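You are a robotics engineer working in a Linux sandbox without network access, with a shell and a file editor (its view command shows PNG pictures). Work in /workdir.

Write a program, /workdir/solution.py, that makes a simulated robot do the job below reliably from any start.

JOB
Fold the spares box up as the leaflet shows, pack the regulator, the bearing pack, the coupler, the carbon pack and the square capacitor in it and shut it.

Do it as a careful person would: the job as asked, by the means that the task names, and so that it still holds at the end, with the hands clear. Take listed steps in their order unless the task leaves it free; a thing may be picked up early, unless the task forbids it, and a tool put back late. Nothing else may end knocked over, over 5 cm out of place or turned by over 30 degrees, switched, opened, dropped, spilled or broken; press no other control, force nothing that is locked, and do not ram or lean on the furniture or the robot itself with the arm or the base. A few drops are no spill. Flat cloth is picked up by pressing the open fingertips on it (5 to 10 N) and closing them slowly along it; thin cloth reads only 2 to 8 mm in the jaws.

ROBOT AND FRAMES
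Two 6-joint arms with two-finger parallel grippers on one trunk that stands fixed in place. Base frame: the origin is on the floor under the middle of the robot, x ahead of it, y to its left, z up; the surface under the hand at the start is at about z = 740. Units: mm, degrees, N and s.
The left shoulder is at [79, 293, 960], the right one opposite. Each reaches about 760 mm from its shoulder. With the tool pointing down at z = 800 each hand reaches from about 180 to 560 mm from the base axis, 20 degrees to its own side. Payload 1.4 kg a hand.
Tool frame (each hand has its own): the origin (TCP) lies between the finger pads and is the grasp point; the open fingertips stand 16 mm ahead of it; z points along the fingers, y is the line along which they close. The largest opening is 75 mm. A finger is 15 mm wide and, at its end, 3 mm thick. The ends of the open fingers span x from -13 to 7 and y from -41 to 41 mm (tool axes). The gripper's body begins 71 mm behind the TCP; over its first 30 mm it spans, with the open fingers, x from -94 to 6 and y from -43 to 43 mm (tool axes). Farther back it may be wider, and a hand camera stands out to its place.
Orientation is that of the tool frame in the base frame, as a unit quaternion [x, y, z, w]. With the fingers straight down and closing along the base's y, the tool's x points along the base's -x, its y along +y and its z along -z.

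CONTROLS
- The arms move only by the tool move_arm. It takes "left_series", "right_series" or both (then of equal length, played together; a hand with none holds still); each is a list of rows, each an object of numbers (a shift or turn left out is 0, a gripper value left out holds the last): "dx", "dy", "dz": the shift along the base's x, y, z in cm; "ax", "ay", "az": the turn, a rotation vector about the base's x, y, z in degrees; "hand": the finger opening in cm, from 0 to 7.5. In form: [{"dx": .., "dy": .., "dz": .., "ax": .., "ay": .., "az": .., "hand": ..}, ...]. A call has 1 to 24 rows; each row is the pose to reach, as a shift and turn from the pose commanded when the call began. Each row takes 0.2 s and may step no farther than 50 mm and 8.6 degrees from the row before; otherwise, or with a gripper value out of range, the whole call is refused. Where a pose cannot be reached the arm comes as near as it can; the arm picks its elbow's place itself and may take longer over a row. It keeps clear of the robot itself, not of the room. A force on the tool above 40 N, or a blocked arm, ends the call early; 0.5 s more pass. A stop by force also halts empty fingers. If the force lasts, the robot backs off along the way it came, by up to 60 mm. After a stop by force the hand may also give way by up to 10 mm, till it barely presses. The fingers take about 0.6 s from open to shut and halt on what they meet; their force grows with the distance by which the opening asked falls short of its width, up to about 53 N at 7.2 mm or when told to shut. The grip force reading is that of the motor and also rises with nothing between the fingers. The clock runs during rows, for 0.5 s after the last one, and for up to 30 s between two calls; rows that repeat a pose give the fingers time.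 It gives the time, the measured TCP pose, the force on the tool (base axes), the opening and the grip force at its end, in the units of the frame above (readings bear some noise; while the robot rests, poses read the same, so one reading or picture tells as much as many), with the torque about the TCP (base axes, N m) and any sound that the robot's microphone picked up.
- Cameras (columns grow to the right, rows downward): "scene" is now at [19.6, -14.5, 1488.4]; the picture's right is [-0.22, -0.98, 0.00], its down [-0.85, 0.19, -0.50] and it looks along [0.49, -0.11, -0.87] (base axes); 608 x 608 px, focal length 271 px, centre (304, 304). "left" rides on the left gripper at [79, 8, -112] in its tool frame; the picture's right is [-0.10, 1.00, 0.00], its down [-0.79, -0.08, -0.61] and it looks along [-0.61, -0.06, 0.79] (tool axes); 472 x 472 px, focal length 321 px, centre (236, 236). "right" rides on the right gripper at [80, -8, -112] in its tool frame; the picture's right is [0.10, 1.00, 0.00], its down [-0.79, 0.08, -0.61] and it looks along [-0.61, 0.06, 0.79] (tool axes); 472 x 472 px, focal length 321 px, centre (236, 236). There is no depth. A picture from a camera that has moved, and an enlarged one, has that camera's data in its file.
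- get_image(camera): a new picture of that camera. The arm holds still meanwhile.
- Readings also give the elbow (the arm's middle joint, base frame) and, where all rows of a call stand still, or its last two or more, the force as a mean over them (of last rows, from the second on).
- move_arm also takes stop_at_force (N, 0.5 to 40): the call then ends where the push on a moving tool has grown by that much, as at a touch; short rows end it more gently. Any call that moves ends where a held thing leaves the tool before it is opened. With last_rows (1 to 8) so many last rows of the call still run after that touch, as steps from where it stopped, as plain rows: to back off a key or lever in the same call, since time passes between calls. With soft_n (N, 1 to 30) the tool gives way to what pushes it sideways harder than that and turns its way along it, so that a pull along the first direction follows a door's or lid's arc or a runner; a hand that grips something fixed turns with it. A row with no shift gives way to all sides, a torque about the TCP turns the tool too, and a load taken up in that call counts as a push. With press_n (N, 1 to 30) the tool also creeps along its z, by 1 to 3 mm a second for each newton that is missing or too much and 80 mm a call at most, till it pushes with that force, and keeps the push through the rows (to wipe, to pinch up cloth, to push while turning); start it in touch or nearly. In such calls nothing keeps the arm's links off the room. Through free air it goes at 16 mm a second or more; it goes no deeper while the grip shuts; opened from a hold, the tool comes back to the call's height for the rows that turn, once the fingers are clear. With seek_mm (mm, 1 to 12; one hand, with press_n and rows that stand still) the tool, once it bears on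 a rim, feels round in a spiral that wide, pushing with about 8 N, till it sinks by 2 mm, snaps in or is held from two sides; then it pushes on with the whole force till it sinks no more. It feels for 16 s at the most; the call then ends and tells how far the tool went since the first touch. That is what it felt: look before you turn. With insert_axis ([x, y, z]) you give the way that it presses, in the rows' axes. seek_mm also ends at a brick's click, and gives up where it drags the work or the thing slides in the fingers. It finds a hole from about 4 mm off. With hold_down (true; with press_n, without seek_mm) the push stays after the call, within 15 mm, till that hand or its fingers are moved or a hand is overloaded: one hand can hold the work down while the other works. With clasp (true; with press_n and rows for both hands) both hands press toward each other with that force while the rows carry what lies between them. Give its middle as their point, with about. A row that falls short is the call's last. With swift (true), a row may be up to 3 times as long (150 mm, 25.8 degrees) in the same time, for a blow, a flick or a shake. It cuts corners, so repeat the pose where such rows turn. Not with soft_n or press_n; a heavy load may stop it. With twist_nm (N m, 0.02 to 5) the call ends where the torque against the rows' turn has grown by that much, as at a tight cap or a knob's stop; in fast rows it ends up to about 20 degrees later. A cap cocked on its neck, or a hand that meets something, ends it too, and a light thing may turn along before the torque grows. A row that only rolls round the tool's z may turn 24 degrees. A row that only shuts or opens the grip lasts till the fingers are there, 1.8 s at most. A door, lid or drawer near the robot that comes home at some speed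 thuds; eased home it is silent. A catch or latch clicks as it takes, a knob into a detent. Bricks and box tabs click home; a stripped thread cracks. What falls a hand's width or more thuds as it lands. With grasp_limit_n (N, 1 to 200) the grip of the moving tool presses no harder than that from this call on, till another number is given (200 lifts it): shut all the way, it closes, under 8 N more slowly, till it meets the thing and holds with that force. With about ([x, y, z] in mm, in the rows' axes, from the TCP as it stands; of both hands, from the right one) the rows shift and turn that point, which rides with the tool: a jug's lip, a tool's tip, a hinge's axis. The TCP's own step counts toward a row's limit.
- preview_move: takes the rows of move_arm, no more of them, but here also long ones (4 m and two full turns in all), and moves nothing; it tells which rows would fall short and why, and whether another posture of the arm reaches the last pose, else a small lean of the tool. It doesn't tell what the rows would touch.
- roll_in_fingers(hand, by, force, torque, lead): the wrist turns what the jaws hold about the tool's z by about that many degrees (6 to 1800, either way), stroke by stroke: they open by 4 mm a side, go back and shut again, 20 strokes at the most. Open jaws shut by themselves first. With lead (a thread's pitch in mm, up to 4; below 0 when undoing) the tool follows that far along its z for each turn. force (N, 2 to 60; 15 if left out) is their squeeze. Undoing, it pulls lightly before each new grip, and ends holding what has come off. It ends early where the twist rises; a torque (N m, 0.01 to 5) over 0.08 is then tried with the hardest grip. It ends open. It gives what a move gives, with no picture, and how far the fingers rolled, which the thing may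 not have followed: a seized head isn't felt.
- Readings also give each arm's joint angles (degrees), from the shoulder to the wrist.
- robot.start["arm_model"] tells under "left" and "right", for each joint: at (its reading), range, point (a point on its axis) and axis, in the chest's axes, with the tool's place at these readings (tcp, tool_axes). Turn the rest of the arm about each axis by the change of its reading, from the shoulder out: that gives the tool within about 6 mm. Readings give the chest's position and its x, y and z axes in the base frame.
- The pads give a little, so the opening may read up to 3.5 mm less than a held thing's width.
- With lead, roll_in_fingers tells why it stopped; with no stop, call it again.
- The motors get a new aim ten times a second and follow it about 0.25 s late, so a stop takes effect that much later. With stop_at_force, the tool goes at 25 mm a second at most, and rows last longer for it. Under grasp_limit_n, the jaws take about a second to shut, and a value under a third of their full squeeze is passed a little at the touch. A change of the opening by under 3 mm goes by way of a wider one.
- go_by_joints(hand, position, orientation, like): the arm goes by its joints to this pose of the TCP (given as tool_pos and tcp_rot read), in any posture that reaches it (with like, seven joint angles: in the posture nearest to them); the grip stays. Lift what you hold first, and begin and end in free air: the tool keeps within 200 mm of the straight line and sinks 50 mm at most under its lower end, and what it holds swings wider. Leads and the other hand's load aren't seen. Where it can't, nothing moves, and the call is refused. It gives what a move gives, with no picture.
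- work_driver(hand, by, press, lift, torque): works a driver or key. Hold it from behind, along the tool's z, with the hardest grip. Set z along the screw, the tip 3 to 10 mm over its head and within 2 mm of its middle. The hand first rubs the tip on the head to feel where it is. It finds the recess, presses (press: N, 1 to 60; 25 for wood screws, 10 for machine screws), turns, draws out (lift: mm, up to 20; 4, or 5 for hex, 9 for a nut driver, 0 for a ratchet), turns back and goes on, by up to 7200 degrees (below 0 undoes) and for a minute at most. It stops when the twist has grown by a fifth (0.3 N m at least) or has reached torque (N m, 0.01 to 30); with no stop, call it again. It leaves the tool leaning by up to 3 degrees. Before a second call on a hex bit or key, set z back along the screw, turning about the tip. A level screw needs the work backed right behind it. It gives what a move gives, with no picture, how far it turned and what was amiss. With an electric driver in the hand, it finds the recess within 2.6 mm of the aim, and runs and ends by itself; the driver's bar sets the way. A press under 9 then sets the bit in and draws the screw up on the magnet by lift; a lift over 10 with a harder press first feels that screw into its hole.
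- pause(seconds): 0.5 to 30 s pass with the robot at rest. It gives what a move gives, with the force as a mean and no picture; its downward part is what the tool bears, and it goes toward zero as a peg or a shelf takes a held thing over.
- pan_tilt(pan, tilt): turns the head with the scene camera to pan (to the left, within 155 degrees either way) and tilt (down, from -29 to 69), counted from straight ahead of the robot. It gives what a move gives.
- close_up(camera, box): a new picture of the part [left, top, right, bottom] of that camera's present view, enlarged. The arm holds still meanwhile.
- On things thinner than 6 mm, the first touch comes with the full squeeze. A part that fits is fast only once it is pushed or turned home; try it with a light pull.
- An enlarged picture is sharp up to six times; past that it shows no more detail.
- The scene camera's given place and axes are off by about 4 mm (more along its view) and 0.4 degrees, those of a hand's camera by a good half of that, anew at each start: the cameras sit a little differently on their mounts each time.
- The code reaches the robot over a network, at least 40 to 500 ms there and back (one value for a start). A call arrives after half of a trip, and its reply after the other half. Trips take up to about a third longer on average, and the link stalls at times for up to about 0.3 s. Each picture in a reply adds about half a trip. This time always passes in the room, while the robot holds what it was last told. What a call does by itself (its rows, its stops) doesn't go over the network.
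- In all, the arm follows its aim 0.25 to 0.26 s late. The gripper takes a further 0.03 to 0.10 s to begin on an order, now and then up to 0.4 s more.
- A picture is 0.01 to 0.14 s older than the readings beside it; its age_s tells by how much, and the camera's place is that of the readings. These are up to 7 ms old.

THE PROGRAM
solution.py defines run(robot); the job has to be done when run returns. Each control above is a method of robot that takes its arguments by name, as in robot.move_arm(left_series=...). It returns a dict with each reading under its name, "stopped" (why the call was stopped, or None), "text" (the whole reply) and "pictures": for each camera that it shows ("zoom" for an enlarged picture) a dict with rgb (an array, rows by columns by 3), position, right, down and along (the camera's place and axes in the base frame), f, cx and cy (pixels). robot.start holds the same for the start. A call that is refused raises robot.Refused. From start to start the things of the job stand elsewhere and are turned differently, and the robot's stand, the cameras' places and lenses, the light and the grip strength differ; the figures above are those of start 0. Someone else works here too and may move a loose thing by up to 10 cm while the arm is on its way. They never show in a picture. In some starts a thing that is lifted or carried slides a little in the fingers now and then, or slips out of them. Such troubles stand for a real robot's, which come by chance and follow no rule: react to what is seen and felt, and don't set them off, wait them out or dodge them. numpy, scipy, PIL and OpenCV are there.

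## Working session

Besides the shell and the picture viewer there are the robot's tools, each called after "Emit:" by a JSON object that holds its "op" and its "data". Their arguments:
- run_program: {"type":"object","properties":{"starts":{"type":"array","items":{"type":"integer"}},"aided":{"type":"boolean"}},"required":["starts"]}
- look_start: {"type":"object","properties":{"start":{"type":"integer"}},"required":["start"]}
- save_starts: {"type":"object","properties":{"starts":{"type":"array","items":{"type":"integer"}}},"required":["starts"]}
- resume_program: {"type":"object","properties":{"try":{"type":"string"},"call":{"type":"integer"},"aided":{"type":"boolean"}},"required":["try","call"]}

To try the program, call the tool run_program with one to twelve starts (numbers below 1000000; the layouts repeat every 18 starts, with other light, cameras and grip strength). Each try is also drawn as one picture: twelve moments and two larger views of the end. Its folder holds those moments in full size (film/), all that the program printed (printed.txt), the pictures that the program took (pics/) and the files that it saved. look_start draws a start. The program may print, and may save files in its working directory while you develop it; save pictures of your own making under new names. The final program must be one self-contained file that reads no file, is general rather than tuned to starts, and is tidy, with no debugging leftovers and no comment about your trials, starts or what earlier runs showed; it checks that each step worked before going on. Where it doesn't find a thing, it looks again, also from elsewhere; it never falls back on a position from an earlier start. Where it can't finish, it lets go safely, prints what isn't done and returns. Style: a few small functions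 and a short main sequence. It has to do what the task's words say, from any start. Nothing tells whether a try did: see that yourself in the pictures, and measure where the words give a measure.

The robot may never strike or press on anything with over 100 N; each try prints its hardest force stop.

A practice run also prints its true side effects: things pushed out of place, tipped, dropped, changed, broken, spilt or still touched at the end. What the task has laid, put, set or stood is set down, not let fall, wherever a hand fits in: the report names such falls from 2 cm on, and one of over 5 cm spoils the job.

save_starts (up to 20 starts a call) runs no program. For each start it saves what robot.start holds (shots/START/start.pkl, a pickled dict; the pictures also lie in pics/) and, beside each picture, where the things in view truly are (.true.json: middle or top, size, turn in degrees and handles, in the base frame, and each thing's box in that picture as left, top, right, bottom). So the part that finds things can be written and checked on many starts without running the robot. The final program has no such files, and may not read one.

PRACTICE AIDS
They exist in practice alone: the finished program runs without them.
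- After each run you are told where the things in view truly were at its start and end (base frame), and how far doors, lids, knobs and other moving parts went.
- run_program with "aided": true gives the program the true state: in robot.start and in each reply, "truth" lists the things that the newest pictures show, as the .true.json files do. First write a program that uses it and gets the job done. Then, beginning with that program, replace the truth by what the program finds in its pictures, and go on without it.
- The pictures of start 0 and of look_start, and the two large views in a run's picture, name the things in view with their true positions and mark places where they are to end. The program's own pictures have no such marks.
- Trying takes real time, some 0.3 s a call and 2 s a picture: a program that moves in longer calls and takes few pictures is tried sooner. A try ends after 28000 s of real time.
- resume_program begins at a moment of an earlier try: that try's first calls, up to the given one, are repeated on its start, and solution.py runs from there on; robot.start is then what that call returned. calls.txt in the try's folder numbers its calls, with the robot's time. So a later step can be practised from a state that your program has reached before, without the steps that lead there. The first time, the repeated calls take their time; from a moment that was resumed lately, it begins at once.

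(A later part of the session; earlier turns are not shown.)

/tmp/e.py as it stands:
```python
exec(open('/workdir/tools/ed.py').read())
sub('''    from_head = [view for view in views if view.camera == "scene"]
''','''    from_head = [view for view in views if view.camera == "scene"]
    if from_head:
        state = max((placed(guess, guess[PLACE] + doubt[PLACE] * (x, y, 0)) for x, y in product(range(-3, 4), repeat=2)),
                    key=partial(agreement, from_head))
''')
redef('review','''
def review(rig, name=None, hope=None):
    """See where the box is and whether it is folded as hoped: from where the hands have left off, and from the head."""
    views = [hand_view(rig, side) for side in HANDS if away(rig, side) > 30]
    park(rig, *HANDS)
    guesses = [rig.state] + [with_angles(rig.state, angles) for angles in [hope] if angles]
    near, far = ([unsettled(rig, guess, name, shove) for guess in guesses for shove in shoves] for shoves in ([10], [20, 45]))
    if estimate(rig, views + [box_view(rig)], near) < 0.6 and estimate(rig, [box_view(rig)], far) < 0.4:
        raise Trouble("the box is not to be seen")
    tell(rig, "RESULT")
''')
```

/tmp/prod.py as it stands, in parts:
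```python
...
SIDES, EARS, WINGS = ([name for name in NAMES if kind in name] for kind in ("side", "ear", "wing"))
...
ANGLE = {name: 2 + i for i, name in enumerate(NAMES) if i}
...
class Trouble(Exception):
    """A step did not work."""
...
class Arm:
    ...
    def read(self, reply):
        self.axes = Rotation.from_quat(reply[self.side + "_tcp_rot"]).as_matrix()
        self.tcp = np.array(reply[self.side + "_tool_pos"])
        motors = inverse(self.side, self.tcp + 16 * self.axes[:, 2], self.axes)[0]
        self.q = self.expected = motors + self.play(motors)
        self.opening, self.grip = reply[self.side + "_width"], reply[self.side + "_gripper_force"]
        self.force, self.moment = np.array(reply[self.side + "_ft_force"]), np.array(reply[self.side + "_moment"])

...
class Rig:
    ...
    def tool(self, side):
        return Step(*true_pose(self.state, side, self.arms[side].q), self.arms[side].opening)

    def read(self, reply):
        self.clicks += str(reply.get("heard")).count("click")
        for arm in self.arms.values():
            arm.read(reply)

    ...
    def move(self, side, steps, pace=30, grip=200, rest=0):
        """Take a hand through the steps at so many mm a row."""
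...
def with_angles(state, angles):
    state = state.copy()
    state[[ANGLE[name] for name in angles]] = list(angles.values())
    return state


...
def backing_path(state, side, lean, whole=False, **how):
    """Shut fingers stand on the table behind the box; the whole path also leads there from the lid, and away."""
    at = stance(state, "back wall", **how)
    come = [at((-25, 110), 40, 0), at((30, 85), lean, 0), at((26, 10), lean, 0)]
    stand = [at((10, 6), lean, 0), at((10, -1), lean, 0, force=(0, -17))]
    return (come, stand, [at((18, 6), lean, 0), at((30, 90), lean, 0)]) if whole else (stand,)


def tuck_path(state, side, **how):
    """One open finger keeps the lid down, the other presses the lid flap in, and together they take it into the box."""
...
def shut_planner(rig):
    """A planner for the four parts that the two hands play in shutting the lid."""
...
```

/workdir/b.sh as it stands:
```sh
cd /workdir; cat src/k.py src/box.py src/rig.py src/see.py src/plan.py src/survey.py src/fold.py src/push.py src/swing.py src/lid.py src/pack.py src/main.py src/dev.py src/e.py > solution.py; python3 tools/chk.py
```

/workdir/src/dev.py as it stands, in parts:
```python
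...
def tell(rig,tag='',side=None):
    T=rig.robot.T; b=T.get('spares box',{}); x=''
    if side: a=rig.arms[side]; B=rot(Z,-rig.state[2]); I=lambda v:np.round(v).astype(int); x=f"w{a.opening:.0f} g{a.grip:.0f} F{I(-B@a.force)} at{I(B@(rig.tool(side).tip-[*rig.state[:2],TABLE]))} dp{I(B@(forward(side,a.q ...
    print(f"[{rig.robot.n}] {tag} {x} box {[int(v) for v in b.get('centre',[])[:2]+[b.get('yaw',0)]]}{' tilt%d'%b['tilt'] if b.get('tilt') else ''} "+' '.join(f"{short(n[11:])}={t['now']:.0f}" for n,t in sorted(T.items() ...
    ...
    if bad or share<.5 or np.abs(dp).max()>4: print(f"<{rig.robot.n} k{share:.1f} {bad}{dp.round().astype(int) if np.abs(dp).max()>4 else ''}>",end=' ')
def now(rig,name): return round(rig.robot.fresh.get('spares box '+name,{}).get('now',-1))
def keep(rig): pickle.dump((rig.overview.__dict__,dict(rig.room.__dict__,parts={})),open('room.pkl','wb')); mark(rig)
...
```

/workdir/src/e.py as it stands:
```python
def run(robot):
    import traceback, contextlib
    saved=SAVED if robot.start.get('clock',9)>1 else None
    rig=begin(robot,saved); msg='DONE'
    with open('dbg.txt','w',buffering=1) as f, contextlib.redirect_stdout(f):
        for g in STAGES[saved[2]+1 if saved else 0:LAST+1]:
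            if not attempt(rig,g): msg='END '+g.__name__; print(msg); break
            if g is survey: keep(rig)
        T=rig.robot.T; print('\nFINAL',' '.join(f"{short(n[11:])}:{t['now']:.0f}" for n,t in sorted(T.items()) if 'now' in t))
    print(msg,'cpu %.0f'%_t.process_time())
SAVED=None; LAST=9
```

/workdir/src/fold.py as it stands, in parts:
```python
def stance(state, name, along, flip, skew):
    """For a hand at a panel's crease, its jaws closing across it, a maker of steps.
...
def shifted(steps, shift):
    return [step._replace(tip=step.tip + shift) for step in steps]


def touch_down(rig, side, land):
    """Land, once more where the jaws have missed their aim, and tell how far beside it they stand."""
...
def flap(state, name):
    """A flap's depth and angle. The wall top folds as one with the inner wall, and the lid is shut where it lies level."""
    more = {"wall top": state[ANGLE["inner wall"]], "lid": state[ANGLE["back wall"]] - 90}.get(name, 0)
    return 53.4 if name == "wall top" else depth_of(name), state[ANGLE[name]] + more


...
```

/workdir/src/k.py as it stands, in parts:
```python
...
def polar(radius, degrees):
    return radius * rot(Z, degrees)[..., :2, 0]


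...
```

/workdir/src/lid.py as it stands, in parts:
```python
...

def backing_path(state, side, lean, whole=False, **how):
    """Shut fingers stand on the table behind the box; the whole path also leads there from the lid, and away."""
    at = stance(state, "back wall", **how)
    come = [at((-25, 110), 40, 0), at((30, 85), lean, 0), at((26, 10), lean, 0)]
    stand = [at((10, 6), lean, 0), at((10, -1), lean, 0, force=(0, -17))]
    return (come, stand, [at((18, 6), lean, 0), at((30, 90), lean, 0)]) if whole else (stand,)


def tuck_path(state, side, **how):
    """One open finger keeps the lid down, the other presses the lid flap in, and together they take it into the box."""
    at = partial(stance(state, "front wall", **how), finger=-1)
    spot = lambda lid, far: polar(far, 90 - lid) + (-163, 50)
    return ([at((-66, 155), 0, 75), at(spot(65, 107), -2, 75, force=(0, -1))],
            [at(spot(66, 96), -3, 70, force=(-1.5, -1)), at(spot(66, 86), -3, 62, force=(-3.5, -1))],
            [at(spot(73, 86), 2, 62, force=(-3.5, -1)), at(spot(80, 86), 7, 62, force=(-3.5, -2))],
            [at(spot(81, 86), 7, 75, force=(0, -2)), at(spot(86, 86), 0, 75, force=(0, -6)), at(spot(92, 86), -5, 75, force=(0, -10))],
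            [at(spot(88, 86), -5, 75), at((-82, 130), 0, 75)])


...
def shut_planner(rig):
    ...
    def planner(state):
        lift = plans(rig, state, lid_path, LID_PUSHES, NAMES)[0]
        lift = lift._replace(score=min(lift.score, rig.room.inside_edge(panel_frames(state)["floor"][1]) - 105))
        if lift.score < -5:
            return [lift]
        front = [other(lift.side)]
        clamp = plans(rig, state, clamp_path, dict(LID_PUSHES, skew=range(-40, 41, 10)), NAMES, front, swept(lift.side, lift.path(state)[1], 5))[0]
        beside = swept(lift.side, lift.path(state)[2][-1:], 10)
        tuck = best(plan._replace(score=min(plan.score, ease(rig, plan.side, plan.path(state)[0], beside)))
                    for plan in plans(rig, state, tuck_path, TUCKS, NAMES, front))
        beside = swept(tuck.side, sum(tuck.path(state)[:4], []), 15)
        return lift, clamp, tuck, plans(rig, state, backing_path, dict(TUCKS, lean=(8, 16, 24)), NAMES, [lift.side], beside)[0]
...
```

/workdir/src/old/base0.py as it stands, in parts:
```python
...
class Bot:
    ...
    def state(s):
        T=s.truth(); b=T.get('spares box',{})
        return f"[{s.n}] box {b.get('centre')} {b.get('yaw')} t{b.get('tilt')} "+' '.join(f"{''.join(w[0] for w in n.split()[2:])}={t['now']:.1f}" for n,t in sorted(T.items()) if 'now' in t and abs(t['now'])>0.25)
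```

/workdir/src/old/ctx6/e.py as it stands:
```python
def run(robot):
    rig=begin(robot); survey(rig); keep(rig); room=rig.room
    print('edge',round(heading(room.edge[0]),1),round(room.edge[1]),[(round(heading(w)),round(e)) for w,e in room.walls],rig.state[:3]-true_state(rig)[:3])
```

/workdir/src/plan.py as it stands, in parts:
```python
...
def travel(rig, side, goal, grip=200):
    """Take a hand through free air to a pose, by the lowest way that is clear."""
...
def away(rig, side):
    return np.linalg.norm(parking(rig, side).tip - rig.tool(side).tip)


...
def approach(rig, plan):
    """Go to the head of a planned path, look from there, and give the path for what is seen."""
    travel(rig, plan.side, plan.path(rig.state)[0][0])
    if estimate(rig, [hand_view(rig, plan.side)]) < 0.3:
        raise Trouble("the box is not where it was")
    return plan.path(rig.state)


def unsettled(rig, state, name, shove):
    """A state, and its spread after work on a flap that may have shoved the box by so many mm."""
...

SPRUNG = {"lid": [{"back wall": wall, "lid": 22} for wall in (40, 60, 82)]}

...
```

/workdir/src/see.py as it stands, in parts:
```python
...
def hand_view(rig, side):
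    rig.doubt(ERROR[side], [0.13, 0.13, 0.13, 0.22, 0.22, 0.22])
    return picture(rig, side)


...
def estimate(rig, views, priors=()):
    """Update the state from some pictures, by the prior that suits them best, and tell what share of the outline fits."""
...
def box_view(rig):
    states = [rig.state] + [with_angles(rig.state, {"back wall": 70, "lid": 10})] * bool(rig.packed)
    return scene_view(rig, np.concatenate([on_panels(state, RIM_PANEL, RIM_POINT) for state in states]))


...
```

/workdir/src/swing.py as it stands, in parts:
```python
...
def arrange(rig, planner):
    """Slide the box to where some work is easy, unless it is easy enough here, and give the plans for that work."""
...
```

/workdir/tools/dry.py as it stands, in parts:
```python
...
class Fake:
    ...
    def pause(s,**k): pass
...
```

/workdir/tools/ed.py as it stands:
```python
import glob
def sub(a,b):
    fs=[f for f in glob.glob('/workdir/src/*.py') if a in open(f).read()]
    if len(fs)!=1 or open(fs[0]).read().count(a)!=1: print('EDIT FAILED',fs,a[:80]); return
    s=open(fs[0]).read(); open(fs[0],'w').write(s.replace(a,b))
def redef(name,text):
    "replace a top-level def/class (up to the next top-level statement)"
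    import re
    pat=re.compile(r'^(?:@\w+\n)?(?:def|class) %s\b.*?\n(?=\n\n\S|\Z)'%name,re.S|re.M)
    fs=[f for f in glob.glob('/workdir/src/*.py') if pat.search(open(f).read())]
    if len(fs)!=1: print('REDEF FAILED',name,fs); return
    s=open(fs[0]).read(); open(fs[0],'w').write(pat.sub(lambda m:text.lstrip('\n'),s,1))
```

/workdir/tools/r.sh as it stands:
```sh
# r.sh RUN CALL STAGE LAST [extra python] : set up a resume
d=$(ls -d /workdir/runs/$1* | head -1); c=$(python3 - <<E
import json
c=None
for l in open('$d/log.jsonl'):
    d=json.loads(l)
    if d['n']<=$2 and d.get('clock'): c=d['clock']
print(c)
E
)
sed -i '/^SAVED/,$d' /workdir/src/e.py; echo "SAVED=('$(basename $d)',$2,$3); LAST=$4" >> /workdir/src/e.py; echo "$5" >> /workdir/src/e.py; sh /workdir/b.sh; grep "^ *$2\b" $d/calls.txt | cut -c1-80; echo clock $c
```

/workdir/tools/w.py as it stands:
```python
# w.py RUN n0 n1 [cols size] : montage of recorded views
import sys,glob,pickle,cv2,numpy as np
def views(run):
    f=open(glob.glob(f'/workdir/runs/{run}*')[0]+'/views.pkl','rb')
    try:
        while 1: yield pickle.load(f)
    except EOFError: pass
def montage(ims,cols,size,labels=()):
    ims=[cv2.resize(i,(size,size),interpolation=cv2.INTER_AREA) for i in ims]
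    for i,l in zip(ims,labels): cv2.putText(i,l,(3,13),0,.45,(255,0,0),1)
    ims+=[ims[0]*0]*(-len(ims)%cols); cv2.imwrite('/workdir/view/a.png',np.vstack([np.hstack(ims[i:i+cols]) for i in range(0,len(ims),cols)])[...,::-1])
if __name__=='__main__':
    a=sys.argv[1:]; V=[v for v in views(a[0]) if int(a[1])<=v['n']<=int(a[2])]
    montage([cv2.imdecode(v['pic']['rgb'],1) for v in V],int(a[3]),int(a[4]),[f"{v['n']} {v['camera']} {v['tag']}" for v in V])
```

```bash
cd /workdir && export OMP_NUM_THREADS=1; python3 - <<'E'
exec(open('/workdir/tools/ed.py').read())
redef('backing_path','''def backing_path(state, side, lean, whole=False, **how):
    """Shut fingers stand on the table behind the box; the whole path also leads there from the lid, and away."""
    at = stance(state, "back wall", **how)
    come = [at((-25, 110), 40, 0), at((30, 85), lean, 0), at((26, 14), lean, 0)]
    stand = [come[-1], at((7, 7), lean, 0), at((7, -1), lean, 0, force=(0, -3)), at((7, -1), lean, 0, force=(0, -16))]
    return (come, stand, [at((18, 6), lean, 0), at((30, 90), lean, 0)]) if whole else (stand[1:],)
''')
redef('tuck_path','''def tuck_path(state, side, far=86, **how):
    """One open finger keeps the lid down, the other presses the lid flap in, and together they take it into the box."""
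    at = partial(stance(state, "front wall", **how), finger=-1)
    spot = lambda lid, far: polar(far, 90 - lid) + (-163, 50)
    return ([at((-66, 155), 0, 75), at(spot(65, 107), -2, 75, force=(0, -1))],
            [at(spot(66, far + 10), -3, 70, force=(-1.5, -1)), at(spot(66, far), -3, 62, force=(-3.5, -1)),
             at(spot(73, far), 2, 62, force=(-3.5, -1)), at(spot(80, far), 7, 62, force=(-3.5, -2))],
            [at(spot(81, 86), 7, 75, force=(0, -2)), at(spot(86, 86), 0, 75, force=(0, -6)), at(spot(92, 86), -5, 75, force=(0, -10))],
            [at(spot(88, 86), -5, 75), at((-82, 130), 0, 75)])
''')
sub("sum(tuck.path(state)[:4], []), 15)","sum(tuck.path(state)[:3], []), 15)")
redef('shut','''def bring_over(rig, lift, clamp):
    """Raise the back wall, unless it stands, and leave the lid ajar under the hand that did it."""
    front, rear = clamp.side, lift.side
    if flap(rig.state, "lid")[1] < 25:
        take, lean_out, leave = approach(rig, clamp)
        rig.move(front, take, 12, grip=25, rest=6)
        reach, up, over = approach(rig, lift)
        for side, steps, pace in (rear, reach, 15), (rear, up, 10), (front, lean_out, 8), (rear, over, 8), (front, leave, 15):
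            rig.move(side, steps, pace)
            tell(rig, "lid", side)
    else:
        _, up, over = lift.path(rig.state)
        travel(rig, rear, up[-1])
        rig.move(rear, over, 8)
        travel(rig, front, clamp.path(rig.state)[2][-1])
    ajar = with_angles(rig.state, {"back wall": 90, "lid": max(55, rig.state[ANGLE["lid"]]), **dict.fromkeys(EARS, 90)})
    if estimate(rig, [hand_view(rig, front), box_view(rig)], [unsettled(rig, ajar, "lid", 10)]) < 0.3:
        raise Trouble("the box is not where it was")


def tuck_in(rig, tuck):
    """Press the lid flap in and lower it, pressing farther each time that it lands on the front wall."""
    for far in (86, 80, 74):
        for step in tuck.path(rig.state, far=far)[1]:
            rig.move(tuck.side, [step], 6, rest=1)
            tell(rig, "tuck", tuck.side)
        if rig.tool(tuck.side).tip[2] < step.tip[2] + 5.5:
            return
    raise Trouble("the lid flap does not go in")


def shut(rig, name):
    lift, clamp, tuck, backing = arrange(rig, shut_planner(rig))
    front, rear = clamp.side, lift.side
    bring_over(rig, lift, clamp)
    rig.move(front, tuck.path(rig.state)[0][:1], 15)
    estimate(rig, [hand_view(rig, front)])
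    (_, on_top), _, home, off = tuck.path(rig.state)
    come, (*land, stand), go = backing.path(rig.state, whole=True)
    rig.move(front, [on_top], 8)
    rig.move(rear, come, 12)
    rig.move(rear, shifted([stand], touch_down(rig, rear, land)), 8)
    tell(rig, "back", rear)
    tuck_in(rig, tuck)
    rig.move(front, home, 5)
    tell(rig, "home", front)
    rig.robot.pause(seconds=10)
    rig.move(rear, go, 12)
    rig.move(front, off, 12)
    return {name: 89, "lid flap": 90}
''')
sub('''SPRUNG = {"lid": [{"back wall": wall, "lid": 22} for wall in (40, 60, 82)]}''','''SPRUNG = {"lid": [{"back wall": wall, "lid": lid} for wall, lid in ((40, 22), (60, 22), (82, 22), (55, 40), (81, 48), (84, 68))]}''')
E
sh b.sh; sh tools/r.sh 091_start33 1229 7 9; python3 tools/w.py 091_start33 1266 1271 3 400
```

```text
1229 2503.2 s close_up
clock 2500.1
```

Emit:
{"op": "resume_program", "data": {"try": "091_start33", "call": 1229, "aided": true}}

```text
start 33: the program ran to its end; ended at 2619 s after 45 calls; force stops 0; side effects: none; picture: runs/092_start33/film.png
truly, at the start (base frame, mm): spares box middle [415.0, -277.0, 741.0], turned 136.0 degrees; regulator middle [663.0, 3.0, 756.0], turned -107.0 degrees; spares box inside top [414.0, -279.0, 743.0], turned 136.0 degrees; bearing pack middle [489.0, -28.0, 749.0], turned -41.0 degrees; coupler middle [594.0, -128.0, 750.0], turned -36.0 degrees; carbon pack middle [523.0, 70.0, 750.0], turned 176.0 degrees; square capacitor middle [723.0, -107.0, 757.0], turned -56.0 degrees; spares box back wall middle [342.0, -354.0, 741.0], turned to -0.0 degrees (shut 90.0, open 0.0); spares box right side middle [331.0, -198.0, 741.0], turned to 0.0 degrees (shut 90.0, open 0.0); spares box right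 back ear middle [259.0, -274.0, 741.0], turned to 0.0 degrees (shut 90.0, open 0.0); spares box front wall middle [488.0, -201.0, 741.0], turned to -0.0 degrees (shut 90.0, open 0.0); spares box left side middle [499.0, -357.0, 741.0], turned to 0.0 degrees (shut 90.0, open 0.0); spares box wall top middle [507.0, -181.0, 741.0], turned to -0.0 degrees (shut 90.0, open 0.0); spares box right front ear middle [405.0, -120.0, 741.0], turned to -0.0 degrees (shut 90.0, open 0.0); spares box left back ear middle [426.0, -433.0, 741.0], turned to 0.0 degrees (shut 90.0, open 0.0); spares box inner wall middle [525.0, -161.0, 741.0], turned to 0.0 degrees (shut 90.0, open 0.0)
truly, at the end (base frame, mm): spares box middle [404.0, -102.0, 741.0], turned 8.0 degrees; spares box inside top [404.0, -100.0, 743.0], turned 8.0 degrees; yellow pole coil middle [137.0, -580.0, 755.0], turned -140.0 degrees; red pole coil middle [199.0, -643.0, 755.0], turned -144.0 degrees; blue pole coil middle [81.0, -635.0, 755.0], turned -129.0 degrees; red pole coil middle [144.0, -698.0, 755.0], turned -127.0 degrees; yellow pole coil middle [261.0, -705.0, 755.0], turned -135.0 degrees
truly, parts that move: spares box back wall turns from 90 (shut) to 0 (open) degrees: -0 at the start, -1.6 to 90.5 on the way, 87.9 at the end; spares box right side turns from 90 (shut) to 0 (open) degrees: 0 at the start, 0 to 142.9 on the way, 89.6 at the end; spares box right back ear turns from 90 (shut) to 0 (open) degrees: 0 at the start, -18.9 to 151.3 on the way, 89.4 at the end; spares box front wall turns from 90 (shut) to 0 (open) degrees: -0 at the start, -0.1 to 90.6 on the way, 89.4 at the end; spares box left side turns from 90 (shut) to 0 (open) degrees: 0 at the start, 0 to 138.2 on the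 way, 91.3 at the end; spares box wall top turns from 90 (shut) to 0 (open) degrees: -0 at the start, -0.1 to 105.9 on the way, 84.2 at the end; spares box right front ear turns from 90 (shut) to 0 (open) degrees: -0 at the start, -18.9 to 155 on the way, 89.6 at the end; spares box left back ear turns from 90 (shut) to 0 (open) degrees: 0 at the start, -5.5 to 156.5 on the way, 89.5 at the end
DONE cpu 36
```

```bash
cd /workdir; grep -v "^$" runs/092_start33/dbg.txt | sed -E 's/ g[0-9]+//; s/  +/ /g' | cut -c1-170; sed -i '/^SAVED/,$d' src/e.py; echo "SAVED=None; LAST=9" >> src/e.py; sh b.sh; OMP_NUM_THREADS=1 python3 tools/dry.py 1 2>&1 | tail -3 | cut -c1-300; df -h /workdir | tail -1; du -sh runs
```

```text
[1230] RESULT box [407, -90, 35] llw=96 l=-1 lf=74 rlw=97
== [1230] shut lid [1240] RESULT box [401, -103, 6] bw=24 fw=89 iw=95 lfe=90 ls=91 rbe=83 rfe=90 rs=89 wt=84
 plan l17 al=0 fl=0 sk=-10 | r8 al=0 fl=180 sk=0 | r16 al=-40 fl=180 sk=0 | l15 al=-40 fl=0 sk=0 le=24
[1246] lid w0 F[ 0 -2 -4] at[ -5 263 37] dp[-5 -2 1] box [401, -104, 6] iw=96 lbe=87
[1248] lid w0 F[ 7 -9 1] at[ -1 47 153] dp[-1 0 1] box [401, -104, 6] l=20
[1249] lid w24 F[ 6 -2 -2] at[ 0 -76 50] dp[ 0 -1 0] box [404, -106, 7] iw=95
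[1250] lid w0 F[ 1 1 -7] at[ 0 18 97] dp[ 0 -2 4] box [404, -104, 7] l=54
[1251] lid w24 F[-1 1 5] at[ 0 -120 154] dp[0 2 3] box [404, -104, 7] bw=90 lbe=90 rbe=90
<1253 k1.0 rlw97>54> <1255 k0.9 rlw97>54> [1260] back w0 F[-5 6 -9] at[-42 91 -4] dp[ 0 3 -4] box [403, -104, 7] l=66
[1261] tuck w72 F[13 6 -1] at[ 41 -35 94] dp[2 6 2] box [404, -104, 7] bw=87 l=68 lf=77
[1262] tuck w62 F[13 8 0] at[ 42 -22 92] dp[2 6 4] box [404, -102, 7] bw=84 l=71 lf=103
[1263] tuck w62 F[-13 -1 -2] at[ 42 -25 79] dp[2 7 4] box [404, -102, 7] bw=86 l=77
[1264] tuck w62 F[-9 0 -3] at[ 42 -28 65] dp[2 6 3] box [404, -102, 8] bw=86 l=83
[1265] home w74 F[ 9 4 -10] at[ 43 -35 51] dp[ 3 7 -1] box [404, -102, 8] bw=88 l=94 lf=86 rlw=96
<1274 k0.9 lf85>62 rlw96>56 llw95>107> [1274] RESULT box [404, -102, 8] 
FINAL bw:88 fw:89 iw:95 lbe:90 lfe:90 llw:95 ls:91 l:95 lf:85 rbe:89 rfe:90 rlw:96 rs:90 wt:84
## 1 END AttributeError("'Rig' object has no attribute 'name'") [('peel', 1133), ('roll_flap', 1116)]
cpu 1 sim 29
/dev/vda        252G   24G   58G  29% /
22G	runs
```

```bash
cd /workdir && ls tools/set_* | sed 's/.*set_//' | tr '\n' ' '; for d in runs/0[0-7]* runs/08[0-4]*; do rm -rf $d/pics $d/views.pkl; done; du -sh runs; sed -i 's/^def now(rig,name)/Rig.name=""\ndef now(rig,name)/' src/dev.py; sh b.sh; tail -1 solution.py
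```

```text
086_start18.pkl 086_start19.pkl 086_start20.pkl 086_start21.pkl 086_start23.pkl 086_start30.pkl 091_start22.pkl 091_start24.pkl 091_start25.pkl 091_start26.pkl 091_start27.pkl 091_start28.pkl 091_start29.pkl 091_start31.pkl 091_start32.pkl 091_start33.pkl 091_start34.pkl 091_start35.pkl 19G	runs
SAVED=None; LAST=9
```

View /workdir/runs/092_start33/film.png

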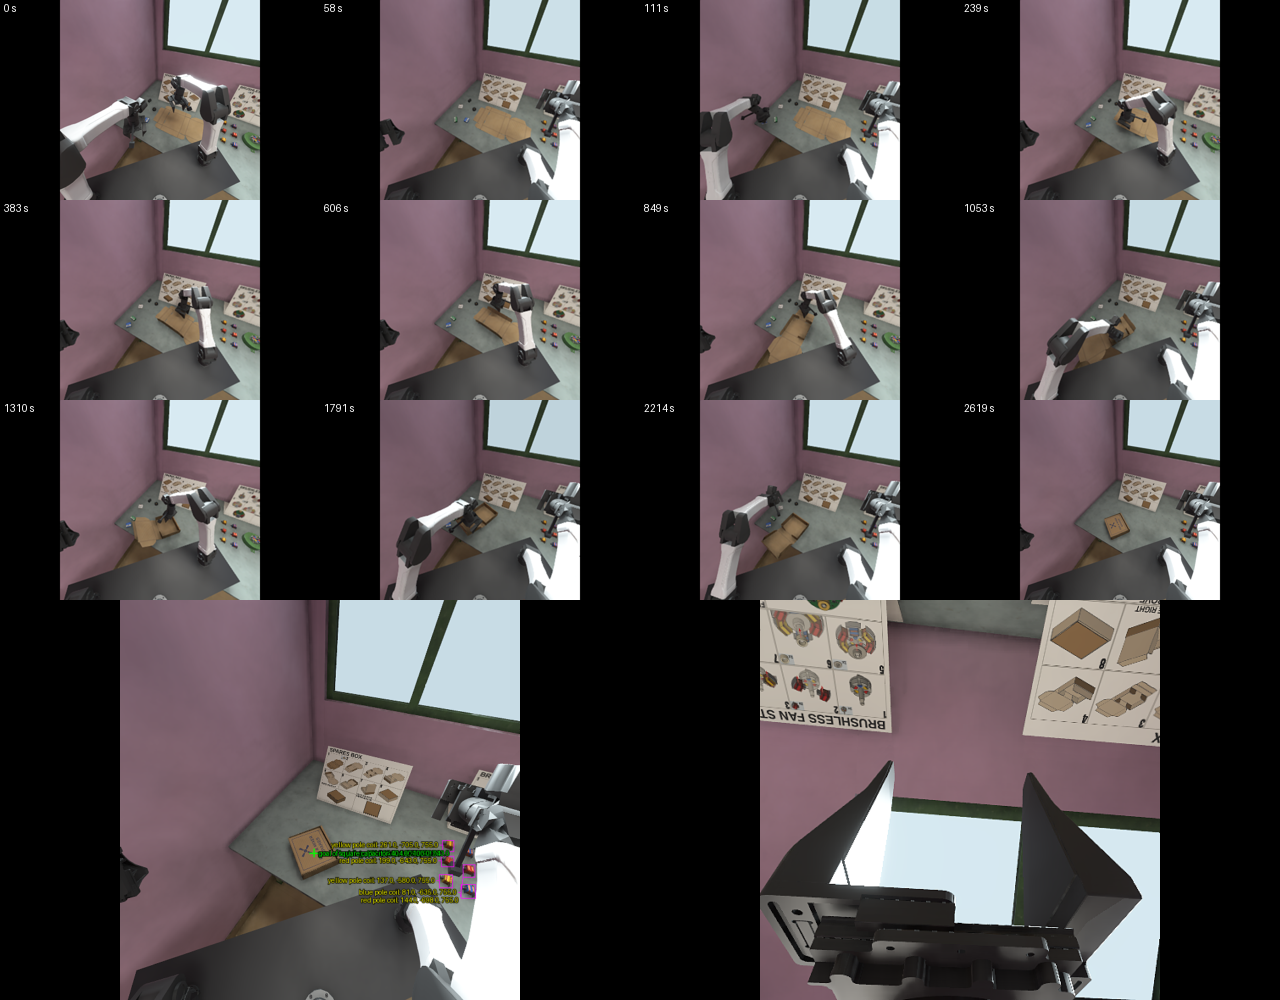

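```bash
cd /workdir && tail -1 solution.py && grep -c "" solution.py
```

```text
SAVED=None; LAST=9
2055
```

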